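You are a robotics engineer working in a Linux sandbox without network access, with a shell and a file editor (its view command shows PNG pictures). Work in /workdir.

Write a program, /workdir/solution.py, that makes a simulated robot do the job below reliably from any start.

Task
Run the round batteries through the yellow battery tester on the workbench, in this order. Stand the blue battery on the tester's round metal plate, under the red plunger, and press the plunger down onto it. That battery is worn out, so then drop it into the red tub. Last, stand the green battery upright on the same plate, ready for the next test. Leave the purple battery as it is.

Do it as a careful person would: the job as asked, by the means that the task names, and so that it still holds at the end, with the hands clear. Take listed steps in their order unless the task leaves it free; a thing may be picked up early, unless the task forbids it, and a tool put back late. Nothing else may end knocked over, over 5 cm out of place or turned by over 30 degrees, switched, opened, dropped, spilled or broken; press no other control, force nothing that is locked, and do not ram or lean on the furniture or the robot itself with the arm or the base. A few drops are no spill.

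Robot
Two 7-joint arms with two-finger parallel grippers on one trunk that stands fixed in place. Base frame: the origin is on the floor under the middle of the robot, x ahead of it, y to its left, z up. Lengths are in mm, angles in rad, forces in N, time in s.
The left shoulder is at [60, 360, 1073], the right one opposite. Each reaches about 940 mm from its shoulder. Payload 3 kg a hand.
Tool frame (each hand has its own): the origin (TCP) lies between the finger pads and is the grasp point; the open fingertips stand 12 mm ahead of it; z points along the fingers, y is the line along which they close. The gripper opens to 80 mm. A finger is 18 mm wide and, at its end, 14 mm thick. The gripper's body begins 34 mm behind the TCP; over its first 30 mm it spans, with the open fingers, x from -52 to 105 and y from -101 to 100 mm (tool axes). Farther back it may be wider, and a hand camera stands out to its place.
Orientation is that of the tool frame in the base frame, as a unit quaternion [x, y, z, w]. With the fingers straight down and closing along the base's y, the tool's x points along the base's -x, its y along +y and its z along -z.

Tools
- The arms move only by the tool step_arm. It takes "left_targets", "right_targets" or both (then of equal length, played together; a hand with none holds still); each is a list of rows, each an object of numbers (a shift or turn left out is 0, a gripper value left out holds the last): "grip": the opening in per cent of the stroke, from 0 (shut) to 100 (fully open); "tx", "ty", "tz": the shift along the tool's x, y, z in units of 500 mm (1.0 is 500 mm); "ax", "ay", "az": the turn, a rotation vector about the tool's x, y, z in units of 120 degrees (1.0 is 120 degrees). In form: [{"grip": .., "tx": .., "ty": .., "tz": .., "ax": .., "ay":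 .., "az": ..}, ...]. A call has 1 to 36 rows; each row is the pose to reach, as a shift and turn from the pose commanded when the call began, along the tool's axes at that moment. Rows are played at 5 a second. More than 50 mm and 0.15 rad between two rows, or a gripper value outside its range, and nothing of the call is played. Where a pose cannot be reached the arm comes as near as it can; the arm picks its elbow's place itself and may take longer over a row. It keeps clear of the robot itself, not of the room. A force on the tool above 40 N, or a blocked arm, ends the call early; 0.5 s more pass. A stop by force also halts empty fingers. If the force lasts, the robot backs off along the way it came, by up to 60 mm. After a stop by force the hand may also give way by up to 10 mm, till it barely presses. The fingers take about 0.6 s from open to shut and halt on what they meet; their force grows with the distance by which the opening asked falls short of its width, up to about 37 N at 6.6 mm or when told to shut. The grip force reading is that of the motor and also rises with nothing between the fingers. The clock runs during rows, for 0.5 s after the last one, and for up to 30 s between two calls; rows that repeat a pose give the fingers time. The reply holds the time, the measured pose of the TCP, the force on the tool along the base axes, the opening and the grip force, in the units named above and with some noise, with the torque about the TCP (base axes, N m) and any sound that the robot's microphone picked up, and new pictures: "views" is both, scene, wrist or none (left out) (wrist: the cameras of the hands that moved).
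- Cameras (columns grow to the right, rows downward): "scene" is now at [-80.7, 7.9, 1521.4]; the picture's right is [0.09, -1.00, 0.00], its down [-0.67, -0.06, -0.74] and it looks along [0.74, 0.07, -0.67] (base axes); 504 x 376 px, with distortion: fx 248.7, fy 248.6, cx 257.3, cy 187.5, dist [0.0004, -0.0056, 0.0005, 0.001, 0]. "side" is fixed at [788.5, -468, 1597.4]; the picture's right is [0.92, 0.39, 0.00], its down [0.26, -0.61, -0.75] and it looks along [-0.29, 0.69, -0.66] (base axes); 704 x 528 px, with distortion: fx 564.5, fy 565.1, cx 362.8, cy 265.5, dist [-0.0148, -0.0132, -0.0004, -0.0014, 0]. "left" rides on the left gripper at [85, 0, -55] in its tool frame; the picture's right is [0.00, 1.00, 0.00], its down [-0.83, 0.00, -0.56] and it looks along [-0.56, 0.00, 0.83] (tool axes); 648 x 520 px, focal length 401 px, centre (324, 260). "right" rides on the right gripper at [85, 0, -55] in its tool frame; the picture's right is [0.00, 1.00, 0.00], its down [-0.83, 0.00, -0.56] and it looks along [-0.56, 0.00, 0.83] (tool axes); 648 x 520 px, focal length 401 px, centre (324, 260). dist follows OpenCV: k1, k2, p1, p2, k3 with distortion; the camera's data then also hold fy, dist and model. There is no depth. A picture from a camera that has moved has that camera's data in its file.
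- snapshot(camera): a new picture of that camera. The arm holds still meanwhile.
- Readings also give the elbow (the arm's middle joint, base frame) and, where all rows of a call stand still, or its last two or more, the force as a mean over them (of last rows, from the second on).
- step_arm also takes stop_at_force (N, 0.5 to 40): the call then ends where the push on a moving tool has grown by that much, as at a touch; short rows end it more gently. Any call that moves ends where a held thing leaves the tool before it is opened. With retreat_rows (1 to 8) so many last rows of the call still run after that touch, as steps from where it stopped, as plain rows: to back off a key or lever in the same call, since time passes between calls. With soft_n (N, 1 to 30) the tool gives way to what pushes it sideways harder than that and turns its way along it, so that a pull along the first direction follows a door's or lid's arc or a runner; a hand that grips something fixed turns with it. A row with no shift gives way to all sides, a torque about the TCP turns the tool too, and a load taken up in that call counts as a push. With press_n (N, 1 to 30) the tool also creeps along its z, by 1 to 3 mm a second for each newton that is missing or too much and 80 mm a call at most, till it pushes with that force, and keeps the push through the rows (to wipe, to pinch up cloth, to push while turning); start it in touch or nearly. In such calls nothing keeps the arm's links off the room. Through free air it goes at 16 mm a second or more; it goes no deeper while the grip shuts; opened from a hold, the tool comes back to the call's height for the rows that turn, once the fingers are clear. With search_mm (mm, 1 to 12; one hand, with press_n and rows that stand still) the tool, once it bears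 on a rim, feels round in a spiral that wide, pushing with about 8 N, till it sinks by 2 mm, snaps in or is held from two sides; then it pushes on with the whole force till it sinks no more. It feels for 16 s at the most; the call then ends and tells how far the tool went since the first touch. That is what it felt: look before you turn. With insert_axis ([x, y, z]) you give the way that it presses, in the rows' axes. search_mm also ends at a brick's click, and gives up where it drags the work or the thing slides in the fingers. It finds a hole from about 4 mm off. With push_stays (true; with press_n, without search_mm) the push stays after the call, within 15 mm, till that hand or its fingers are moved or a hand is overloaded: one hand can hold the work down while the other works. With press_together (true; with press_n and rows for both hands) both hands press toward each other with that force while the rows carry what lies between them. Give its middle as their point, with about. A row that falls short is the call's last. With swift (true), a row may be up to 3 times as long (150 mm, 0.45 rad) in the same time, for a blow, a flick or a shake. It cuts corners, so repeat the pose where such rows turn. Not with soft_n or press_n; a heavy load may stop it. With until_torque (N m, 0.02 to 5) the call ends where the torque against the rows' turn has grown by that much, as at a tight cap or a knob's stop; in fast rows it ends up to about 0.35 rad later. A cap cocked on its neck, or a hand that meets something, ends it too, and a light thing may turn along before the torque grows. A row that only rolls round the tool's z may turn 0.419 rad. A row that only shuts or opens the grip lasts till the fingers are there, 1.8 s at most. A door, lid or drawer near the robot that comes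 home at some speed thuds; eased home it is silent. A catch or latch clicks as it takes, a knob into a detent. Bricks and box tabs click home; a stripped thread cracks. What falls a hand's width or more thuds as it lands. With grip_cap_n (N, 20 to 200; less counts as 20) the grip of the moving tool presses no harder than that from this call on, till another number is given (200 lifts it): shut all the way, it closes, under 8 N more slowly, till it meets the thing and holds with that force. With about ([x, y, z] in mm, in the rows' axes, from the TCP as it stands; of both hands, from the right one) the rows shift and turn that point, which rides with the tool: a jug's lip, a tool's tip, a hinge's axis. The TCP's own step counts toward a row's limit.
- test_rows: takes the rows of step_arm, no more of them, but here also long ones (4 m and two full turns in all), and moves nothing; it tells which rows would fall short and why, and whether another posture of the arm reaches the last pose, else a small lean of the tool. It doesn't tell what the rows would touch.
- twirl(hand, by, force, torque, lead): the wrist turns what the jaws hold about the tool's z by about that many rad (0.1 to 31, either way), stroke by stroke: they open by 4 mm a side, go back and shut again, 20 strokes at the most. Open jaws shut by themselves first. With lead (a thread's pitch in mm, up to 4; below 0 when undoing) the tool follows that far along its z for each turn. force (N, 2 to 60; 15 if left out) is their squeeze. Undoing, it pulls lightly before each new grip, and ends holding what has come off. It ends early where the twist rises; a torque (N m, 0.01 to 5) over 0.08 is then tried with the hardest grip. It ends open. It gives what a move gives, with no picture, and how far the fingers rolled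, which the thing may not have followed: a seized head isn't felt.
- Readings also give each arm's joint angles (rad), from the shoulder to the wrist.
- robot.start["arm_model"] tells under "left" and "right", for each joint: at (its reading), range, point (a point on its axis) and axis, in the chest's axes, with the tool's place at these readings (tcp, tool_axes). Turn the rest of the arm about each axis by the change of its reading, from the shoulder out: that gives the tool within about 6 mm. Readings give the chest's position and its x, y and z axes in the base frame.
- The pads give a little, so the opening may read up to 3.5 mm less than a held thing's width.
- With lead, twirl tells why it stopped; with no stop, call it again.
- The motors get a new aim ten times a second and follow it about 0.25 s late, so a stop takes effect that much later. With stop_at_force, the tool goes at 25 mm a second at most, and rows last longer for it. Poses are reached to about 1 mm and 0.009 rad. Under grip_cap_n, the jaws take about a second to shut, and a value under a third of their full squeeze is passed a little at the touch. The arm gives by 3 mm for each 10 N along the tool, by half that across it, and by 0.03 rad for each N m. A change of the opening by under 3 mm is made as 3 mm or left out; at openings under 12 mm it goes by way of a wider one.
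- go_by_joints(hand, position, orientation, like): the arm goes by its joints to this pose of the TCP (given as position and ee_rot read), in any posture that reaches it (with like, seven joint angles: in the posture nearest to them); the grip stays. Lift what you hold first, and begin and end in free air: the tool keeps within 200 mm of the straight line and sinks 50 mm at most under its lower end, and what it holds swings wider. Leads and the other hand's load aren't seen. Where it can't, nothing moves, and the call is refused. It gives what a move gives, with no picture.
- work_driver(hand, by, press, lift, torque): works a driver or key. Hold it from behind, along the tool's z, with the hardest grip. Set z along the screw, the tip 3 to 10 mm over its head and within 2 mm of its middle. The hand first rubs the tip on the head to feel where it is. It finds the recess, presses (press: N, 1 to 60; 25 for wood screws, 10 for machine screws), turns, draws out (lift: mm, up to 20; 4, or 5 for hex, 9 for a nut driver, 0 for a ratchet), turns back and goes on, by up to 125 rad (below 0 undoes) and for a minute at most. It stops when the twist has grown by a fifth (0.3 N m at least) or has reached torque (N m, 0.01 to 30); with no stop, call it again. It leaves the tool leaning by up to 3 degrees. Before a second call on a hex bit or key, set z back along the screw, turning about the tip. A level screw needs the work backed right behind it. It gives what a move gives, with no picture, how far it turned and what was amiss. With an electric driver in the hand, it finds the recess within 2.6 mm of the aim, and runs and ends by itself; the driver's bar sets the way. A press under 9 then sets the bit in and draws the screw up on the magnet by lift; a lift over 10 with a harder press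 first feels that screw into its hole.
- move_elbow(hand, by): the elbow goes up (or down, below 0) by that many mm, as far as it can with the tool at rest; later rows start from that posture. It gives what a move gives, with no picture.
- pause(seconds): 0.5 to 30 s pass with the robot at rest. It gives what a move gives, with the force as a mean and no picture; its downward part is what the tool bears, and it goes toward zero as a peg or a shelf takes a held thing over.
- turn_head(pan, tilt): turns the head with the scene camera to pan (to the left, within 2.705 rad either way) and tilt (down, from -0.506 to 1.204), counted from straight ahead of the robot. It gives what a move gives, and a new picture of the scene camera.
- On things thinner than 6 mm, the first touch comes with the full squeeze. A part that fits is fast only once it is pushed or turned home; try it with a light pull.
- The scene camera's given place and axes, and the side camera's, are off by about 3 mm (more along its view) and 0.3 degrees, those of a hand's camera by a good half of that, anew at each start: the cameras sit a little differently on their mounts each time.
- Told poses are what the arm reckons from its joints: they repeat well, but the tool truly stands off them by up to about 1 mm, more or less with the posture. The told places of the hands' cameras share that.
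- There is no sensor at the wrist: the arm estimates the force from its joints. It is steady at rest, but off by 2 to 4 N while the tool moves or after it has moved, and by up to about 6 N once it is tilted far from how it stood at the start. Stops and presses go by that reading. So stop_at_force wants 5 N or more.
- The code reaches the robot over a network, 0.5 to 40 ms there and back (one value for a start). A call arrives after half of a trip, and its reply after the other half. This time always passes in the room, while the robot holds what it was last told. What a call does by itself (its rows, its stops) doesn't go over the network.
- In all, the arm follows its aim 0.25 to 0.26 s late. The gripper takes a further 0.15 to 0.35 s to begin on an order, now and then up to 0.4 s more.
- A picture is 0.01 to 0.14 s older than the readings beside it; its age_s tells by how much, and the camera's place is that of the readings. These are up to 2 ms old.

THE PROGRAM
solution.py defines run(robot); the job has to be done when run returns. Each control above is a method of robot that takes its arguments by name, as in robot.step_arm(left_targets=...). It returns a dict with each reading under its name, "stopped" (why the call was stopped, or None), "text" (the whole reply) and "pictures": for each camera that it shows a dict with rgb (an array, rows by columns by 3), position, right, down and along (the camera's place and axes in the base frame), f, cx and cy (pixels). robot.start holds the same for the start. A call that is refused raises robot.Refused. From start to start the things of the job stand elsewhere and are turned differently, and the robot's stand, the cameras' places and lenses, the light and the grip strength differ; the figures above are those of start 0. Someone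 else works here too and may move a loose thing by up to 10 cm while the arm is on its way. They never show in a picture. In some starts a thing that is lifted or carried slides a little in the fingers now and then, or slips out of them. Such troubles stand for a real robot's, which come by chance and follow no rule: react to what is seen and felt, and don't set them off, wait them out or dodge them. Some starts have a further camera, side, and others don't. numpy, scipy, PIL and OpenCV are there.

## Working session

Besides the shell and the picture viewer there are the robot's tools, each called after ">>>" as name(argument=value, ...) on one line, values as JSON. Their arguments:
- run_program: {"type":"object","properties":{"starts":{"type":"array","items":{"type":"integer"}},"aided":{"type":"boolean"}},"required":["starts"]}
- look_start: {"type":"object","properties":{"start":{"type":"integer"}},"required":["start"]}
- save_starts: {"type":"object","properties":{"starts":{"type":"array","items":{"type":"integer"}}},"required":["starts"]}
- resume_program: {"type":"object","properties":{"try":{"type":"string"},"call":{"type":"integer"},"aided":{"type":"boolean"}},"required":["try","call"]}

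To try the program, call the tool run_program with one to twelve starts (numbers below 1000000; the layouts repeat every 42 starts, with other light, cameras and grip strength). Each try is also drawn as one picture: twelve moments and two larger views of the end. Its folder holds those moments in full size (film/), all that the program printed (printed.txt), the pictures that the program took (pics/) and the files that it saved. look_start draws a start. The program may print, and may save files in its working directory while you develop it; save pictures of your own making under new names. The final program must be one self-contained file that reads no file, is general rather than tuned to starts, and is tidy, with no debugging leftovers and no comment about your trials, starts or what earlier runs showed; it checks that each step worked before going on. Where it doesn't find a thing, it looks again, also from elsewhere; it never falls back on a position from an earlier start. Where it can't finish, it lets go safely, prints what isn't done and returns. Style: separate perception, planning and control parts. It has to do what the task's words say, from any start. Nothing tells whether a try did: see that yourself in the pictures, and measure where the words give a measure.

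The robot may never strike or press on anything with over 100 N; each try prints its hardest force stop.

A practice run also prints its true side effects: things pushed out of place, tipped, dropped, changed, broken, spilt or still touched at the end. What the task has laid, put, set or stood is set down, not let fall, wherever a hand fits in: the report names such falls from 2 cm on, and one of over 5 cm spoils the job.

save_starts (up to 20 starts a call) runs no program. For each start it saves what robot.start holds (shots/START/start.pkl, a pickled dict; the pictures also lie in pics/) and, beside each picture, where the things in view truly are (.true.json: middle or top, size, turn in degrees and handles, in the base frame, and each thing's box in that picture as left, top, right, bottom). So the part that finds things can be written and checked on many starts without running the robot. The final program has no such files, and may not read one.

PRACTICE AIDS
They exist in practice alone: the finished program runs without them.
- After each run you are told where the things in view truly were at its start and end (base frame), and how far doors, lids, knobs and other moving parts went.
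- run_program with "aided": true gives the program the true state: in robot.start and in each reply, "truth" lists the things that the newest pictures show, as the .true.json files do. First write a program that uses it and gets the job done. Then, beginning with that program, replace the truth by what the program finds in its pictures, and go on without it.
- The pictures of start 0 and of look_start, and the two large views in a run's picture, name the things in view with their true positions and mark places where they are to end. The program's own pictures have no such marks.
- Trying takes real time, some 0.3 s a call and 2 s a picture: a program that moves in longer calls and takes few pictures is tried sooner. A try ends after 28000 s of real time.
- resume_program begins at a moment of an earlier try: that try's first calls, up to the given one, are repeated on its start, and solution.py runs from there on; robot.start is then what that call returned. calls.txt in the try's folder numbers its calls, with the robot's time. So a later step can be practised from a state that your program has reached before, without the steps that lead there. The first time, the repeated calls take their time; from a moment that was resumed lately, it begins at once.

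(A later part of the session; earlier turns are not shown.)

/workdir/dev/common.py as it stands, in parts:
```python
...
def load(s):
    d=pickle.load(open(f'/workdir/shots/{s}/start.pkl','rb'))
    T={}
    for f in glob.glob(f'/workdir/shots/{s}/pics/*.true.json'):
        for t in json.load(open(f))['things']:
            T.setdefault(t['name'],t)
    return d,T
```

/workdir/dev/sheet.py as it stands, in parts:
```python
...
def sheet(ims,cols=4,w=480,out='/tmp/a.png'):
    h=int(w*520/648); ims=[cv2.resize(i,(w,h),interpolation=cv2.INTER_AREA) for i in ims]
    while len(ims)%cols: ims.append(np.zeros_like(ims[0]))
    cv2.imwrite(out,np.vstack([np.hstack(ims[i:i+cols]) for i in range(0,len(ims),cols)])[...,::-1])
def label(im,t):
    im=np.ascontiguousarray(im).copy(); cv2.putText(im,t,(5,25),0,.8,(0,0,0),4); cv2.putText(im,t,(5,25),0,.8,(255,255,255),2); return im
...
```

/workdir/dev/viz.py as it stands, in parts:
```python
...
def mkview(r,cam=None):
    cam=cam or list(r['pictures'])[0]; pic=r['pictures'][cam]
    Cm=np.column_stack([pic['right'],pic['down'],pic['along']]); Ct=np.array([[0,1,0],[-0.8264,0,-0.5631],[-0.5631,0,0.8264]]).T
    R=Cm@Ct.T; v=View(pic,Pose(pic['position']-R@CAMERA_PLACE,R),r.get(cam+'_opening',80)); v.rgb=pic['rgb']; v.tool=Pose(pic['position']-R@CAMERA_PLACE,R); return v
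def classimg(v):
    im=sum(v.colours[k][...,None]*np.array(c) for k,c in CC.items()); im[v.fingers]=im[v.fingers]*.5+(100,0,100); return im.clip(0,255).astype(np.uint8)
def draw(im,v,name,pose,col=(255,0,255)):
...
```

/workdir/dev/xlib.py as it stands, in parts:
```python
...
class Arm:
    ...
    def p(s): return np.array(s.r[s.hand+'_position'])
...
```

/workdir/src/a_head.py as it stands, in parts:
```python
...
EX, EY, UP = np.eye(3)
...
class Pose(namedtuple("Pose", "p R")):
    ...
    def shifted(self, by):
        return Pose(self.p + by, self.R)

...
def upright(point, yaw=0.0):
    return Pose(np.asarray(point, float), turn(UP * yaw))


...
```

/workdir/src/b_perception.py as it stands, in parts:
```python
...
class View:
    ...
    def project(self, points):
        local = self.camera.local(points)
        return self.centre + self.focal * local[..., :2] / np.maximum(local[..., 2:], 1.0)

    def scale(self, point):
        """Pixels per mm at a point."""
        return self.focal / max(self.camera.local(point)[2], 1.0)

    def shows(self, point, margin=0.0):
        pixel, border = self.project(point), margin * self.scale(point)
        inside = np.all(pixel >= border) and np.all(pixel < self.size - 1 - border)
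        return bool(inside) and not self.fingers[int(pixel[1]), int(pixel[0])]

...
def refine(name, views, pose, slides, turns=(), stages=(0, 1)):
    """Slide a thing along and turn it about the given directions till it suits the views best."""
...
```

```bash
cd /workdir; cat dev/kin.py dev/xlib.py dev/x4.py dev/viz.py dev/common.py dev/sheet.py dev/last.sh; nproc; free -g; python3 -c "import numpy, scipy, cv2, sys; print(sys.version, numpy.__version__, scipy.__version__, cv2.__version__)"
```

```text
import numpy as np
from scipy.spatial.transform import Rotation as Rot
def rotm(axis,a):
    x,y,z=axis; K=np.array([[0,-z,y],[z,0,-x],[-y,x,0]])
    return np.eye(3)+np.sin(a)*K+(1-np.cos(a))*K@K
class Kin:
    def __init__(s,start,hand):
        m=start['arm_model'][hand]
        C=np.array(start['chest axes']).T; c=np.array(start['chest position'])
        s.at=np.array(m['at']); s.rng=np.array(m['range'])
        s.pt=np.array(m['point'])@C.T+c; s.ax=np.array(m['axis'])@C.T
        s.ax/=np.linalg.norm(s.ax,axis=1)[:,None]
        s.tcp=C@np.array(m['tcp'])+c; s.R=C@np.array(m['tool_axes']).T
    def fk(s,q):
        R=np.eye(3); t=np.zeros(3); P=[];A=[]
        for i in range(7):
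            P.append(R@s.pt[i]+t); A.append(R@s.ax[i])
            r=rotm(s.ax[i],q[i]-s.at[i]); t=R@(s.pt[i]-r@s.pt[i])+t; R=R@r
        return R@s.tcp+t,R@s.R,np.array(P),np.array(A)
    def ik(s,p,R,q0,it=80):
        q=np.array(q0,float)
        for _ in range(it):
            pp,RR,P,A=s.fk(q)
            e=np.r_[(p-pp)/300,Rot.from_matrix(R@RR.T).as_rotvec()]
            if np.linalg.norm(e)<1e-3: return q,True
            J=np.vstack([np.cross(A,pp-P).T/300,A.T])
            dq=J.T@np.linalg.solve(J@J.T+1e-3*np.eye(6),e)
            dq*=min(1,0.4/np.abs(dq).max())
            q=np.clip(q+dq,s.rng[:,0]+.05,s.rng[:,1]-.05)
        return q,False
def toolR(yaw,th,flip=True):
    h=np.array([np.cos(yaw),np.sin(yaw),0]); up=np.array([0,0,1.])
    z=np.sin(th)*h-np.cos(th)*up; x=np.cos(th)*h+np.sin(th)*up
    if not flip: x=-x
    return np.column_stack([x,np.cross(z,x),z])
import pickle
class Arm:
    def __init__(s,robot,hand):
        s.robot=robot; s.hand=hand; s.r=robot.start; s.kin=Kin(robot.start,hand) if 'arm_model' in robot.start else None
    @property
    def p(s): return np.array(s.r[s.hand+'_position'])
    @property
    def R(s): return Rot.from_quat(s.r[s.hand+'_ee_rot']).as_matrix()
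    def rows(s,p,R,step=40,turn=0.13,grip=None):
        d=s.R.T@(np.array(p)-s.p); rv=Rot.from_matrix(s.R.T@R).as_rotvec()
        n=int(max(1,np.ceil(np.linalg.norm(d)/step),np.ceil(np.linalg.norm(rv)/turn)))
        rows=[]
        for i in range(1,n+1):
            t=d*i/n/500; a=rv*i/n/np.radians(120)
            row=dict(tx=t[0],ty=t[1],tz=t[2],ax=a[0],ay=a[1],az=a[2])
            row={k:float(v) for k,v in row.items()}
            if grip is not None: row['grip']=grip/0.8
            rows.append(row)
        return rows
    def go(s,p,R=None,step=40,turn=0.13,grip=None,**kw):
        R=s.R if R is None else R
        rows=s.rows(p,R,step,turn,grip)
        s.r=s.robot.step_arm(**{s.hand+'_targets':rows[:36]},**kw)
        s.show('go',p,R)
        return s.r
    def joints(s,p,R,like=None):
        kw={} if like is None else dict(like=[float(a) for a in like])
        s.r=s.robot.go_by_joints(hand=s.hand,position=[float(a) for a in p],orientation=Rot.from_matrix(R).as_quat().tolist(),**kw)
        s.show('joints',p,R)
    def grip(s,mm,**kw):
        s.r=s.robot.step_arm(**{s.hand+'_targets':[{'grip':mm/0.8}]},**kw); s.show('grip',s.p,s.R)
    def show(s,w,p,R):
        r=s.r;h=s.hand
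        print(w,h,'t',r['time_s'],'p',s.p,'err',(s.p-p).round(1),round(Rot.from_matrix(s.R.T@R).magnitude(),3),'F',r[h+'_contact_force'],'open',r[h+'_opening'],r[h+'_finger_force'],'q',r[h+'_joint angles'],'stop',r['stopped'])
    def snap(s,name,cam=None):
        cam=cam or s.hand
        r=s.robot.snapshot(camera=cam)
        pickle.dump(r,open(name+'.pkl','wb'))
        return r
def lookR(cam,target,up=(0,0,1)):
    a=np.array(target,float)-cam; a/=np.linalg.norm(a)
    r=np.cross(a,up); r/=np.linalg.norm(r); d=np.cross(a,r)
    Ct=np.array([[0,1,0],[-0.8264,0,-0.5631],[-0.5631,0,0.8264]]).T
    R=np.column_stack([r,d,a])@Ct.T
    R=Rot.from_matrix(R).as_matrix()
    return np.array(cam)-R@[85,0,-55],R
def truth(r):
    t=r['truth']
    if isinstance(t,dict): t=t.get('things',t)
    return {x['name']:x for x in t}
class Lost(Exception): pass
def run(robot):
    L=Arm(robot,'left'); Rr=Arm(robot,'right')
    T=truth(robot.start); last={}; n=[0]
    keys=('blue c cell','green c cell','tester plate','dead cell tub','purple c cell')
    def note(r,tag):
        T.update(truth(r)); out=[]
        for k in keys:
            if k in T:
                c=np.array(T[k].get('centre',T[k].get('top')))
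                if k==held[0]:
                    c=L.R.T@(c-L.p); key=k+' inhand'
                else: key=k
                if key in last and np.linalg.norm(c-last[key][0])>2.2 or abs(T[k].get('tilt',0)-last.get(key,(0,0))[1])>3: out.append((key,last.get(key,(c,))[0].round().tolist(),c.round().tolist(),T[k].get('tilt'),T[k].get('yaw')))
                last[key]=(c,T[k].get('tilt',0))
        if out or r['stopped'] or 'sound' in r['text'] or 'heard' in r['text']: print(tag,r.get('time_s'),L.p,out,(r['stopped'] or '')[:70],[l for l in r['text'].split('\n') if 'sound' in l or 'heard' in l])
    held=[None]
    def show(s,w,p,R):
        e=np.linalg.norm(s.p-p)
        if e>3 and not s.r['stopped']: print('  short',w,p,s.p,s.r[s.hand+'_joint angles'])
        note(s.r,w+str(n[0]))
        if held[0] and s.r['left_opening']<15: raise Lost()
    Arm.show=show
    def look(name,cam='left'):
        n[0]+=1
        r=L.snap('%02d_%s'%(n[0],name),cam); r.update({k:v for k,v in L.r.items() if k not in r}); r['T']=dict(T); r['T'].update(truth(r)); pickle.dump(r,open('%02d_%s.pkl'%(n[0],name),'wb')); note(r,name)
    th=np.radians(57); up=np.array([0,0,1.]); hv=lambda a:np.array([np.cos(a),np.sin(a),0])
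    Rr.go([490,-200,1230]); L.go([490,200,1230]); look('survey'); look('survey','right'); Rr.go([400,-450,1250])
    def pick(name,first):
        for attempt in range(4):
            B=np.array(T[name]['centre'])-[0,0,25]
            a=np.clip(np.arctan2(B[1]-360,B[0]-60)+np.radians(25),-.5,.3); R=toolR(a,th); h=hv(a)
            if first:
                q,ok=L.kin.ik(B-h*110+up*130,R,[0.3,0.3,0,1.8,0,0.3,-2.5]); L.joints(B-h*110+up*130,R,like=q); first=False
            ok=True
            for back,z in ((110,130),(60,90),(25,65),(3,41)):
                L.go(B-h*back+up*z,R,grip=70); look('appr%d'%back)
                if np.linalg.norm(np.array(T[name]['centre'])-[0,0,25]-B)>3: ok=False; break
            if ok: break
            L.go(L.p+up*80)
        L.grip(0); held[0]=name; last.pop(name+' inhand',0); look('held')
        L.go(L.p+up*85); look('held')
    ap=np.radians(33); Rp=toolR(ap,th); hp=hv(ap)
    plate=lambda: np.array(T['tester plate']['top'])
    def place():
        L.go(plate()-hp*100+up*105,Rp); look('tester')
        L.go(plate()-hp*60+up*60,Rp); look('tester')
        P=plate()
        L.go(P-hp*40+up*48,Rp); look('tester')
        L.go(P-hp*3+up*48,Rp,step=10)
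        L.go(P-hp*3+up*28,Rp,step=1.5,stop_at_force=5); k=held[0]; held[0]=None; last.pop(k)
        L.grip(42); L.go(P-hp*70+up*50,Rp,step=15); look('placed')
    try:
        pick('blue c cell',True); place()
        R=toolR(0,np.radians(45)); h=hv(0); P=plate()
        L.go(P-hp*60+up*120,R,grip=0); look('press'); P=plate()
        L.go(P+h*2+up*100,R); L.go(P+h*2+up*66,R,step=3,stop_at_force=12); print('press',L.p-P,L.r['left_contact_force'],T['tester probe']['now'])
        L.go(P+h*2+up*115,R,step=15); L.go(P-hp*70+up*115,Rp,grip=42); L.go(P-hp*70+up*50,Rp); look('placed')
        B=np.array(T['blue c cell']['centre'])-[0,0,25]
        L.go(B-hp*3+up*41,Rp,step=15); L.grip(0); held[0]='blue c cell'; last.pop('blue c cell inhand')
        L.go(L.p+up*6); L.go(P-hp*70+up*50,Rp,step=15); look('held'); L.go(P-hp*90+up*130,Rp)
        R=toolR(0,th); tub=lambda: np.array(T['dead cell tub']['centre'])-[0,0,35]
        L.go(tub()-h*80+up*160,R); look('tub')
        R=toolR(0,np.radians(20))
        L.go(tub()+h*7+up*140,R); look('tub')
        L.go(tub()+h*7+up*100,R); L.go(tub()+h*7+up*72,R,step=10); held[0]=None
        L.grip(34); L.go(tub()+h*7+up*140,R); L.go(tub()-h*20+up*140,toolR(0,th),grip=80); look('intub')
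        L.go([620,100,1080],toolR(0,th))
        pick('green c cell',False); place()
    except Lost:
        k=held[0]; held[0]=None; print('LOST',k,L.p)
        L.go(L.p+up*60,grip=80); robot.pause(seconds=2); look('lost'); look('lost','side')
        c=np.array(T[k]['centre']); print('now',T[k])
        if c[2]>880:
          for a,b,z in ((0,120,170),(-.4,90,100),(.3,40,130)):
            L.go(c-hv(a)*b+up*z,toolR(a,th)); look('lost'); print(T[k]['centre'])
import sys,pickle,glob,json,numpy as np,cv2
exec(open('/workdir/src/a_head.py').read()+open('/workdir/src/b_perception.py').read())
from sheet import sheet,label
CC=dict(wood=(150,110,60),yellow=(240,220,0),red=(230,0,0),blue=(0,0,255),green=(0,170,0),purple=(170,0,220),bare=(255,255,255),dark=(0,0,0),teal=(0,200,200))
def mkview(r,cam=None):
    cam=cam or list(r['pictures'])[0]; pic=r['pictures'][cam]
    Cm=np.column_stack([pic['right'],pic['down'],pic['along']]); Ct=np.array([[0,1,0],[-0.8264,0,-0.5631],[-0.5631,0,0.8264]]).T
    R=Cm@Ct.T; v=View(pic,Pose(pic['position']-R@CAMERA_PLACE,R),r.get(cam+'_opening',80)); v.rgb=pic['rgb']; v.tool=Pose(pic['position']-R@CAMERA_PLACE,R); return v
def classimg(v):
    im=sum(v.colours[k][...,None]*np.array(c) for k,c in CC.items()); im[v.fingers]=im[v.fingers]*.5+(100,0,100); return im.clip(0,255).astype(np.uint8)
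def draw(im,v,name,pose,col=(255,0,255)):
    def line(P,closed=False): cv2.polylines(im,[(v.project(pose.apply(P))*16).round().astype(np.int32)],closed,col,1,cv2.LINE_AA,4)
    circ=lambda r,z:[heading(a)*r+UP*z for a in np.linspace(0,6.2832,36)]
    if name=='tester':
        for lo,hi in TESTER_BOXES.values():
            line([(lo[0],lo[1],hi[2]),(hi[0],lo[1],hi[2]),(hi[0],hi[1],hi[2]),(lo[0],hi[1],hi[2])],True)
        line(circ(RING_RADII[1],21))
    elif name=='tub': line(circ(TUB_RADII[0],0)); line(circ(TUB_RADII[1],70))
    else:
        for z in(-25,WRAP_END,CAP_LEVEL): line(circ(13,z))
        line([(0,0,CAP_LEVEL),(0,0,35)])
if __name__=='__main__':
    ims=[]
    for f in sys.argv[1:]:
        v=mkview(pickle.load(open(f,'rb')),'left'); ims+= [label(v.rgb,f[-28:]),classimg(v)]
    sheet(ims,4,450)
import pickle, json, glob, numpy as np
def load(s):
    d=pickle.load(open(f'/workdir/shots/{s}/start.pkl','rb'))
    T={}
    for f in glob.glob(f'/workdir/shots/{s}/pics/*.true.json'):
        for t in json.load(open(f))['things']:
            T.setdefault(t['name'],t)
    return d,T
import sys,pickle,cv2,glob,numpy as np,os
def sheet(ims,cols=4,w=480,out='/tmp/a.png'):
    h=int(w*520/648); ims=[cv2.resize(i,(w,h),interpolation=cv2.INTER_AREA) for i in ims]
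    while len(ims)%cols: ims.append(np.zeros_like(ims[0]))
    cv2.imwrite(out,np.vstack([np.hstack(ims[i:i+cols]) for i in range(0,len(ims),cols)])[...,::-1])
def label(im,t):
    im=np.ascontiguousarray(im).copy(); cv2.putText(im,t,(5,25),0,.8,(0,0,0),4); cv2.putText(im,t,(5,25),0,.8,(255,255,255),2); return im
if __name__=='__main__':
    ims=[]
    for f in sys.argv[1:]:
        if f.endswith('.pkl'): im=list(pickle.load(open(f,'rb'))['pictures'].values())[0]['rgb']
        else: im=cv2.imread(f)[...,::-1]
        ims.append(label(im,'/'.join(f.split('/')[-2:])[-30:]))
    sheet(ims,cols=int(os.environ.get('COLS',4)),w=int(os.environ.get('W',400)))
#!/bin/bash
# print the logs of the last N runs
for d in $(ls -d /workdir/runs/*_start* | tail -$1); do echo "== $(basename $d)"; cut -c1-${2:-250} $d/printed.txt; done
2
               total        used        free      shared  buff/cache   available
Mem:               3           0           3           0           0           3
Swap:              0           0           0
3.13.15 (main, Aug  5 2026, 12:25:43) [GCC 15.3.0] 2.3.5 1.16.1 4.12.0
```

```bash
cd /workdir; ls runs/009_start1 runs/009_start14 runs/010_start8 runs/008_start0; python3 -c "
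import pickle
r=pickle.load(open('runs/009_start1/01_survey.pkl','rb'))
for k,v in r['T'].items(): print(v)
print(r.keys()); print({k:v for k,v in r['pictures']['left'].items() if k!='rgb'})
r=pickle.load(open(sorted(__import__('glob').glob('runs/009_start14/*lost.pkl'))[0],'rb')); print(r['T']['blue c cell'])
"
```

```text
runs/008_start0:
b0.pkl
b0s.pkl
b1.pkl
b1s.pkl
b2.pkl
b2s.pkl
b3.pkl
b3s.pkl
b4.pkl
b4s.pkl
b5.pkl
b5s.pkl
b6.pkl
b6s.pkl
b7.pkl
b7s.pkl
b8.pkl
b8s.pkl
b9.pkl
b9s.pkl
c0.pkl
c0s.pkl
c1.pkl
c1s.pkl
c2.pkl
c2s.pkl
calls.txt
d67.pkl
d67s.pkl
d70.pkl
d70s.pkl
d73.pkl
d73s.pkl
d76.pkl
d76s.pkl
d79.pkl
d79s.pkl
d82.pkl
d82s.pkl
d85.pkl
d85s.pkl
d88.pkl
d88s.pkl
d91.pkl
d91s.pkl
d94.pkl
d94s.pkl
e0.pkl
e0s.pkl
e1.pkl
e1s.pkl
film
film.png
pics
printed.txt
solution.py

runs/009_start1:
01_survey.pkl
02_survey.pkl
03_appr110.pkl
04_appr60.pkl
05_appr25.pkl
06_appr3.pkl
07_held.pkl
08_held.pkl
09_tester.pkl
10_tester.pkl
11_tester.pkl
12_placed.pkl
13_press.pkl
14_placed.pkl
15_held.pkl
16_tub.pkl
17_tub.pkl
18_intub.pkl
19_appr110.pkl
20_appr60.pkl
21_appr25.pkl
22_appr3.pkl
23_held.pkl
24_held.pkl
25_tester.pkl
26_tester.pkl
27_tester.pkl
28_placed.pkl
calls.txt
film
film.png
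pics
printed.txt
solution.py

runs/009_start14:
01_survey.pkl
02_survey.pkl
03_appr110.pkl
04_appr60.pkl
05_appr25.pkl
06_appr3.pkl
07_held.pkl
08_lost.pkl
09_lost.pkl
10_lost.pkl
11_lost.pkl
12_lost.pkl
calls.txt
film
film.png
pics
printed.txt
solution.py

runs/010_start8:
calls.txt
film
film.png
pics
printed.txt
solution.py
{'name': 'blue c cell', 'centre': [670.0, -120.0, 925.0], 'size': [26.0, 26.0, 50.0], 'yaw': -90.0, 'tilt': 0, 'foot_top_z': [900.0, 950.0]}
{'name': 'tester plate', 'top': [770.0, 17.0, 922.0], 'size': [28.0, 28.0], 'yaw': -90.0}
{'name': 'tester probe', 'centre': [785.0, 17.0, 998.0], 'handles': [[780.0, 17.0, 1002.0]], 'moves': 'slides', 'axis': [0.0, 0.0, -1.0], 'now': -0.0, 'shut_open': [0.0, 26.0]}
{'name': 'dead cell tub', 'centre': [690.0, 220.0, 935.0], 'size': [84.0, 82.0, 70.0], 'yaw': -90.0, 'tilt': 0, 'foot_top_z': [900.0, 970.0]}
{'name': 'green c cell', 'centre': [670.0, -220.0, 925.0], 'size': [26.0, 26.0, 50.0], 'yaw': -90.0, 'tilt': 0, 'foot_top_z': [900.0, 950.0]}
{'name': 'cell tester', 'centre': [770.0, 50.0, 953.0], 'size': [120.0, 90.0, 107.0], 'yaw': -90.0, 'tilt': 0, 'foot_top_z': [900.0, 1007.0]}
{'name': 'lag bolt', 'centre': [850.0, -221.0, 908.0], 'size': [68.0, 22.0, 19.0], 'yaw': -90.0, 'tilt': 3, 'foot_top_z': [897.0, 919.0]}
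dict_keys(['stopped', 'text', 'taken', 'truth', 'pictures', 'time_s', 'left_position', 'left_ee_rot', 'left_contact_force', 'left_torque', 'left_opening', 'left_finger_force', 'left_joint angles', 'left_elbow', 'right_position', 'right_ee_rot', 'right_contact_force', 'right_torque', 'right_opening', 'right_finger_force', 'right_joint angles', 'right_elbow', "left joints allow a turn about the tool's z of", 'chest position', 'chest axes', 'head pan, tilt', 'T'])
{'position': array([ 404.5,  200.3, 1285.3]), 'right': array([-9.0e-04,  1.0e+00,  2.5e-03]), 'down': array([ 8.270e-01, -7.000e-04,  5.623e-01]), 'along': array([ 0.5623,  0.0026, -0.827 ]), 'f': 401.2, 'cx': 324.0, 'cy': 260.0, 'age_s': 0.092}
{'name': 'blue c cell', 'centre': [625.0, -127.0, 913.0], 'size': [26.0, 26.0, 50.0], 'yaw': -7.0, 'tilt': 90, 'foot_top_z': [897.0, 930.0]}
```

View /workdir/start0/pics/000_side.png

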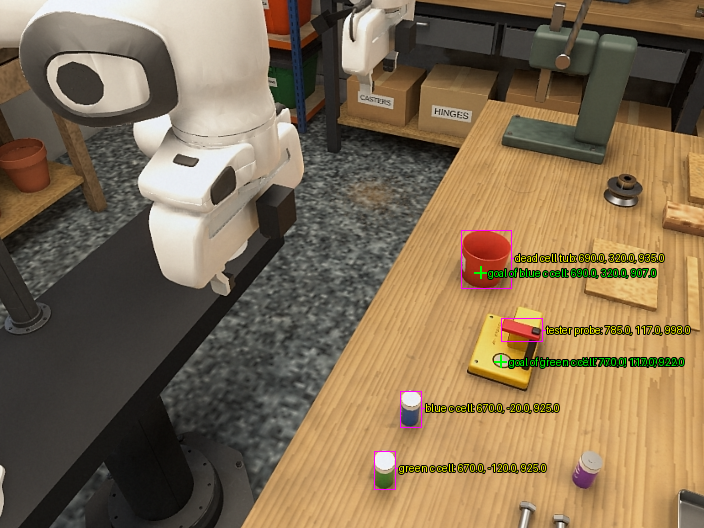

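```bash
cd /workdir/dev; cat > t1.py <<'E'
from viz import *
import time
rng=np.random.default_rng(0)
for s in (1,2,5,8,9,14):
  print('start',s)
  for f in sorted(glob.glob(f'../runs/009_start{s}/*.pkl')):
    r=pickle.load(open(f,'rb'))
    cam=list(r['pictures'])[0]
    if cam=='side': continue
    nm=f.split('/')[-1][:-4]
    v=mkview(r); T=r['T']; out=[]
    P=upright(np.array(T['tester plate']['top'])-UP*22,np.radians(T['tester plate']['yaw']+90))
    if v.shows(P.p+UP*22,20):
        t=time.time()
        fit=refine('tester',[v],P.shifted(np.r_[rng.normal(0,4,2),0]),[EX,EY],[UP])
        out.append(f"tester d{(fit.pose.p-P.p)[:2].round(1)} yaw{np.degrees(fit.pose.yaw-P.yaw):.1f} m{fit.match:.2f} {time.time()-t:.2f}s")
    for c in('blue','green'):
        t_=T[c+' c cell']; P=upright(t_['centre'])
        if abs(P.p[2]-925)<1 or abs(P.p[2]-947)<1:
          if v.shows(P.p+UP*24,10):
            fit=refine(c,[v],P.shifted(np.r_[rng.normal(0,3,2),0]),[EX,EY])
            out.append(f"{c} d{(fit.pose.p-P.p)[:2].round(1)} m{fit.match:.2f}")
    P=upright(np.array(T['dead cell tub']['centre'])-UP*35)
    if v.shows(P.p+UP*35,30):
        fit=refine('tub',[v],P.shifted(np.r_[rng.normal(0,4,2),0]),[EX,EY])
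        out.append(f"tub d{(fit.pose.p-P.p)[:2].round(1)} m{fit.match:.2f}")
    if s in(1,8): print(' ',nm,' | '.join(out))
E
time python3 t1.py
```

```text
start 1
  01_survey tester d[3.8 3. ] yaw1.1 m0.78 0.02s | blue d[3.4 2. ] m0.87 | tub d[1.5 2. ] m0.83
  02_survey tester d[3.6 1. ] yaw0.5 m0.56 0.02s | blue d[2.6 0.8] m0.91 | green d[3.4 0.2] m0.87
  03_appr110 tester d[-0.7  1.9] yaw0.0 m0.49 0.03s | blue d[0.4 1.2] m0.87 | green d[0.9 1.2] m0.84
  04_appr60 blue d[0.6 0.9] m0.84 | green d[1.  0.6] m0.87
  05_appr25 blue d[-0.5  0.2] m0.93
  06_appr3 blue d[0.  0.3] m0.97
  07_held blue d[0.7 0.8] m0.97
  08_held tester d[-0.4  0.6] yaw0.3 m0.24 0.03s | green d[1.2 0.5] m0.84
  09_tester tester d[0.5 1. ] yaw0.2 m0.88 0.03s
  10_tester tester d[0.6 0.3] yaw0.7 m0.84 0.03s
  11_tester tester d[-0.1 -0.3] yaw0.4 m0.73 0.03s
  12_placed tester d[1.1 1.1] yaw0.6 m0.81 0.03s | blue d[0.9 1.4] m0.61
  13_press tester d[-0.5 -0.4] yaw0.5 m0.87 0.03s | blue d[-0.9 -0.5] m0.23
  14_placed tester d[1.1 0.9] yaw0.5 m0.82 0.03s | blue d[0.9 0.9] m0.62
  15_held tester d[0.7 1.4] yaw0.5 m0.87 0.03s
  16_tub tester d[1.2 1.7] yaw1.2 m0.73 0.03s | tub d[-0.4  0.9] m0.96
  17_tub tub d[0.6 1. ] m0.71
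  18_intub tub d[-0.1  0.3] m0.80
  19_appr110 green d[1.  1.4] m0.83
  20_appr60 green d[-0.1  0.3] m0.80
  21_appr25 green d[-0.1  0.2] m0.86
  22_appr3 green d[-0.4 -0.1] m0.97
  23_held green d[-0.   0.6] m0.97
  24_held 
  25_tester tester d[0.8 1.7] yaw0.2 m0.89 0.02s
  26_tester tester d[0.3 0.1] yaw0.6 m0.84 0.03s
  27_tester tester d[0.4 0. ] yaw0.6 m0.74 0.03s
  28_placed tester d[0.2 0.5] yaw0.4 m0.82 0.03s | green d[0.4 1.4] m0.35
start 2
start 5
start 8
  01_survey tester d[-0.9  0.8] yaw0.1 m0.84 0.02s | green d[ 1.2 -0.8] m0.85 | tub d[-2.4 -0.8] m0.81
  02_survey blue d[-2.1 -0.8] m0.89 | green d[-1.4 -0.2] m0.84
  03_appr110 tester d[-0.8  0.1] yaw-0.0 m0.62 0.03s | blue d[ 0.3 -0.3] m0.86 | green d[ 0.8 -0.5] m0.84
  04_appr60 tester d[-0.2 -0.3] yaw0.6 m0.31 0.03s | blue d[ 0.3 -0.6] m0.84 | green d[ 0.7 -1.3] m0.87
  05_appr25 blue d[ 0.2 -0.3] m0.93
  06_appr3 blue d[ 0.5 -0. ] m0.97
  07_held blue d[0.6 0.4] m0.97
  08_held tester d[-0.6 -1. ] yaw0.1 m0.39 0.03s | green d[ 0.8 -1.2] m0.86
  09_tester tester d[0.2 0.1] yaw0.3 m0.87 0.03s
  10_tester tester d[ 0.4 -0.2] yaw0.6 m0.83 0.03s
  11_tester tester d[0.7 0.5] yaw0.6 m0.74 0.03s
  12_placed tester d[0.7 0.2] yaw0.5 m0.80 0.03s | blue d[1.  0.6] m0.55
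  13_press tester d[ 0.  -0.4] yaw0.4 m0.87 0.03s | blue d[6.4 5.3] m0.09
  14_placed tester d[0.9 0.4] yaw0.6 m0.82 0.03s | blue d[1.1 0.7] m0.58
  15_held tester d[0.4 0.1] yaw0.4 m0.86 0.03s
  16_tub tester d[ 0.9 -0.1] yaw1.0 m0.75 0.03s | tub d[-0.8 -0.3] m0.96
  17_tub tub d[ 1.1 -0.5] m0.66
  18_intub tub d[-0.4 -0.1] m0.79
  19_appr110 green d[ 0.3 -0.8] m0.82
  20_appr60 green d[ 0.  -1.1] m0.78
  21_appr25 green d[ 0.7 -0.6] m0.85
  22_appr3 green d[0.8 0.2] m0.97
  23_held green d[ 0.4 -0.5] m0.96
  24_held 
  25_tester tester d[ 0.3 -0.9] yaw0.3 m0.88 0.02s
  26_tester tester d[ 0.5 -0.3] yaw0.5 m0.83 0.03s
  27_tester tester d[ 0.4 -0.4] yaw0.4 m0.74 0.03s
  28_placed tester d[ 0.3 -0.2] yaw0.3 m0.80 0.03s | green d[0.5 0.7] m0.34
start 9
start 14
real	0m8.169s
user	0m7.962s
sys	0m0.303s
```

```bash
cd /workdir/dev; cat > t2.py <<'E'
from viz import *
ims=[]
for f in ['009_start1/12_placed','009_start1/13_press','009_start1/28_placed','009_start8/13_press','009_start1/11_tester','009_start1/18_intub']:
    r=pickle.load(open(f'../runs/{f}.pkl','rb')); v=mkview(r); T=r['T']
    ims+=[label(v.rgb,f),classimg(v)]
sheet(ims,4,480)
E
python3 t2.py
```

```text
(no output)
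```

View /tmp/a.png

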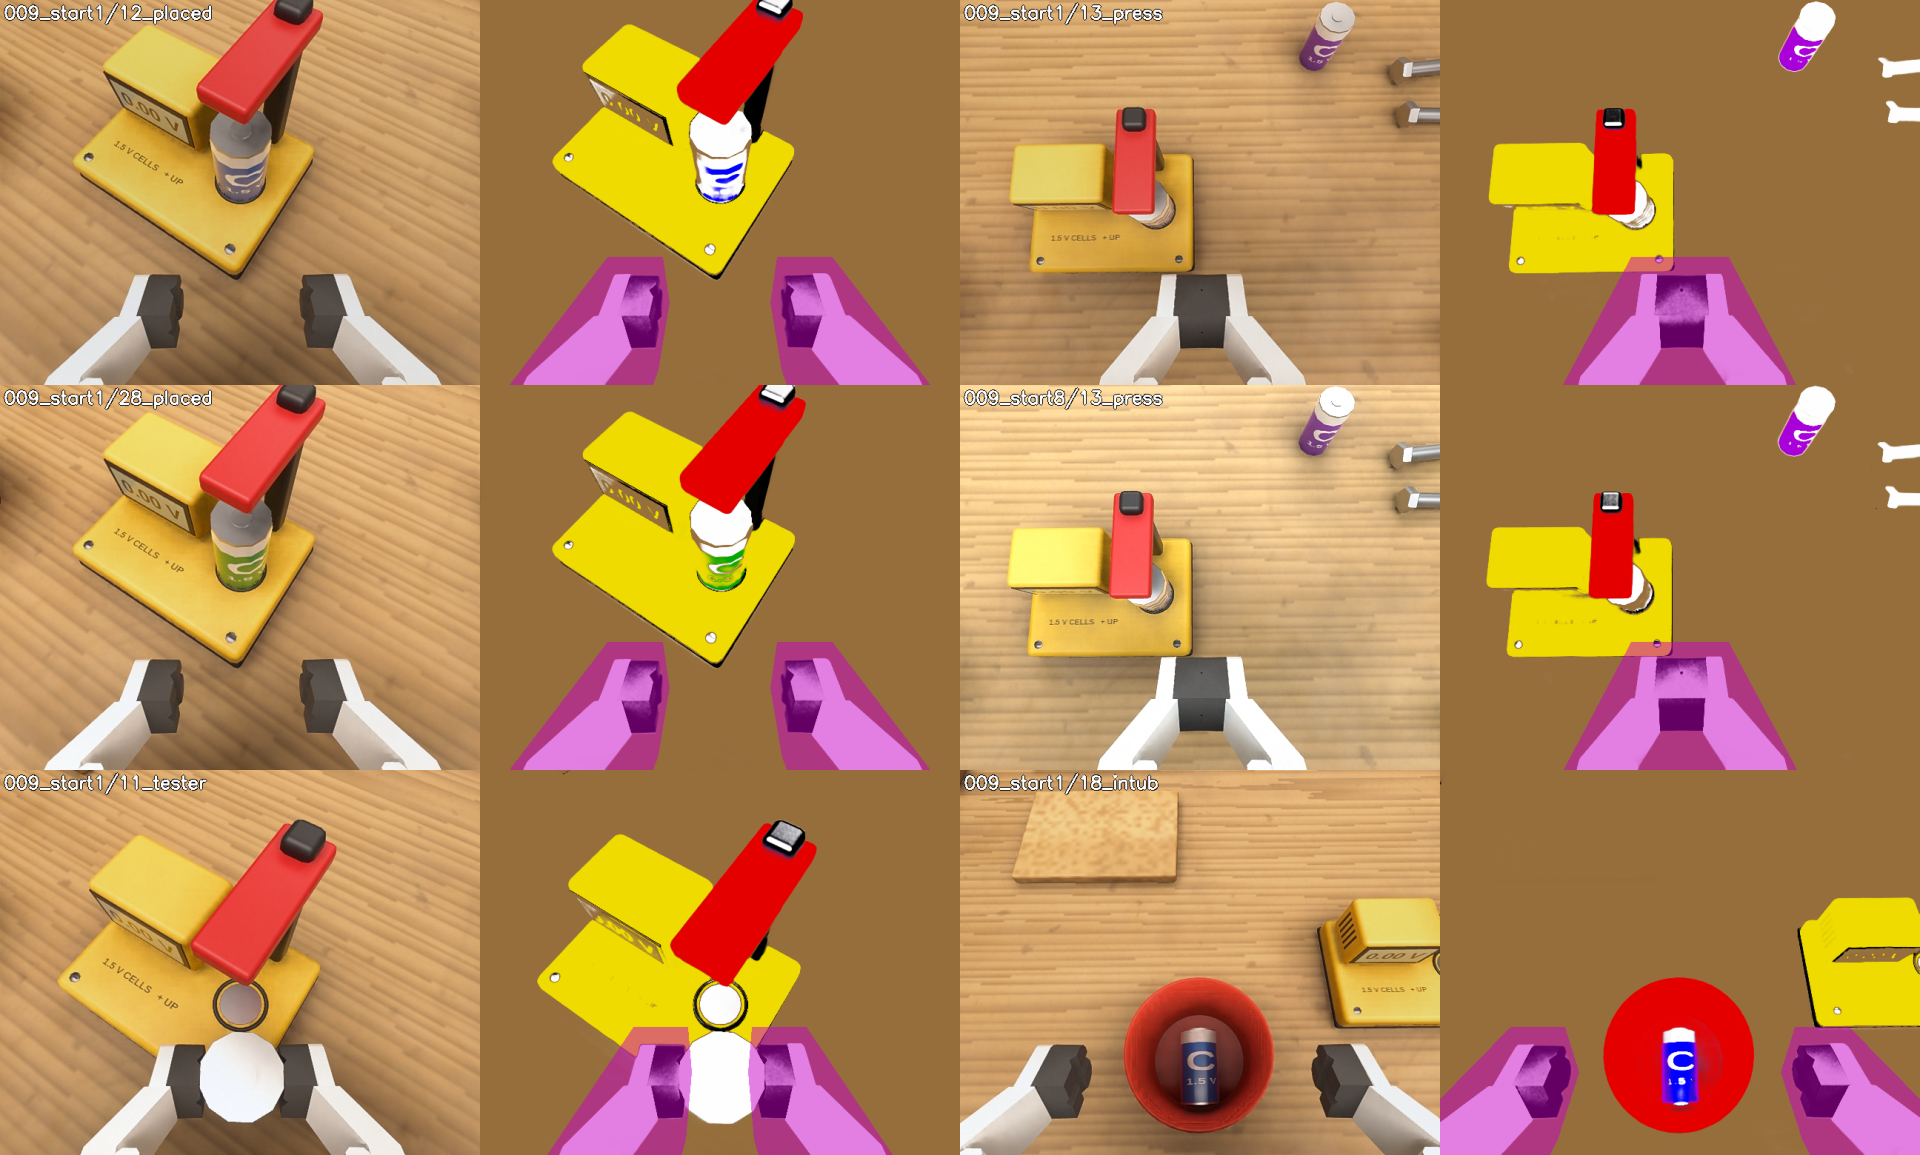

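```bash
cd /workdir/dev; cat > t3.py <<'E'
from viz import *
def rect(v,origin,half=25,px=12):
    g=(np.arange(2*half*px)-half*px+.5)/px
    X,Y=np.meshgrid(g,g); P=origin+np.dstack([-Y,-X,0*X])
    return cv2.remap(v.rgb,v.project(P).astype(np.float32),None,cv2.INTER_CUBIC)
ims=[]
for f in ['009_start1/11_tester','009_start8/10_tester']:
    r=pickle.load(open(f'../runs/{f}.pkl','rb')); v=mkview(r); T=r['T']
    P=upright(np.array(T['tester plate']['top'])-UP*22)
    im=rect(v,P.p+UP*21.5)
    for rr in (14,16,18): cv2.circle(im,(300,300),rr*12,(255,0,255),1)
    ims.append(im)
for f in ['009_start8/06_appr3']:
    r=pickle.load(open(f'../runs/{f}.pkl','rb')); v=mkview(r); T=r['T']
    im=rect(v,np.array(T['blue c cell']['centre'])+UP*23.5)
    for rr in (13,): cv2.circle(im,(300,300),rr*12,(255,0,255),1)
    ims.append(im)
row2=[]
for f,n,k in [('009_start8/03_appr110','blue','blue c cell'),('009_start8/12_placed','blue','blue c cell'),('009_start8/16_tub','tub','dead cell tub')]:
    r=pickle.load(open(f'../runs/{f}.pkl','rb')); v=mkview(r); T=r['T']
    P=upright(np.array(T[k]['centre'])-(UP*35 if n=='tub' else 0))
    fit=refine(n,[v],P,[EX,EY]); 
    c=v.project(T[k]['centre']); h=int((60 if n=='tub' else 32)*v.scale(P.p)); s=600/(2*h)
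    im=cv2.warpAffine(v.rgb,np.array([[s,0,-(c[0]-h)*s],[0,s,-(c[1]-h)*s]]),(600,600),flags=cv2.INTER_CUBIC)
    v.centre=(v.centre-(c-h))*s; v.focal*=s
    draw(im,v,n,fit.pose); row2.append(im)
cv2.imwrite('/tmp/a.png',np.vstack([np.hstack(ims),np.hstack(row2)])[...,::-1])
E
python3 t3.py
```

```text
(no output)
```

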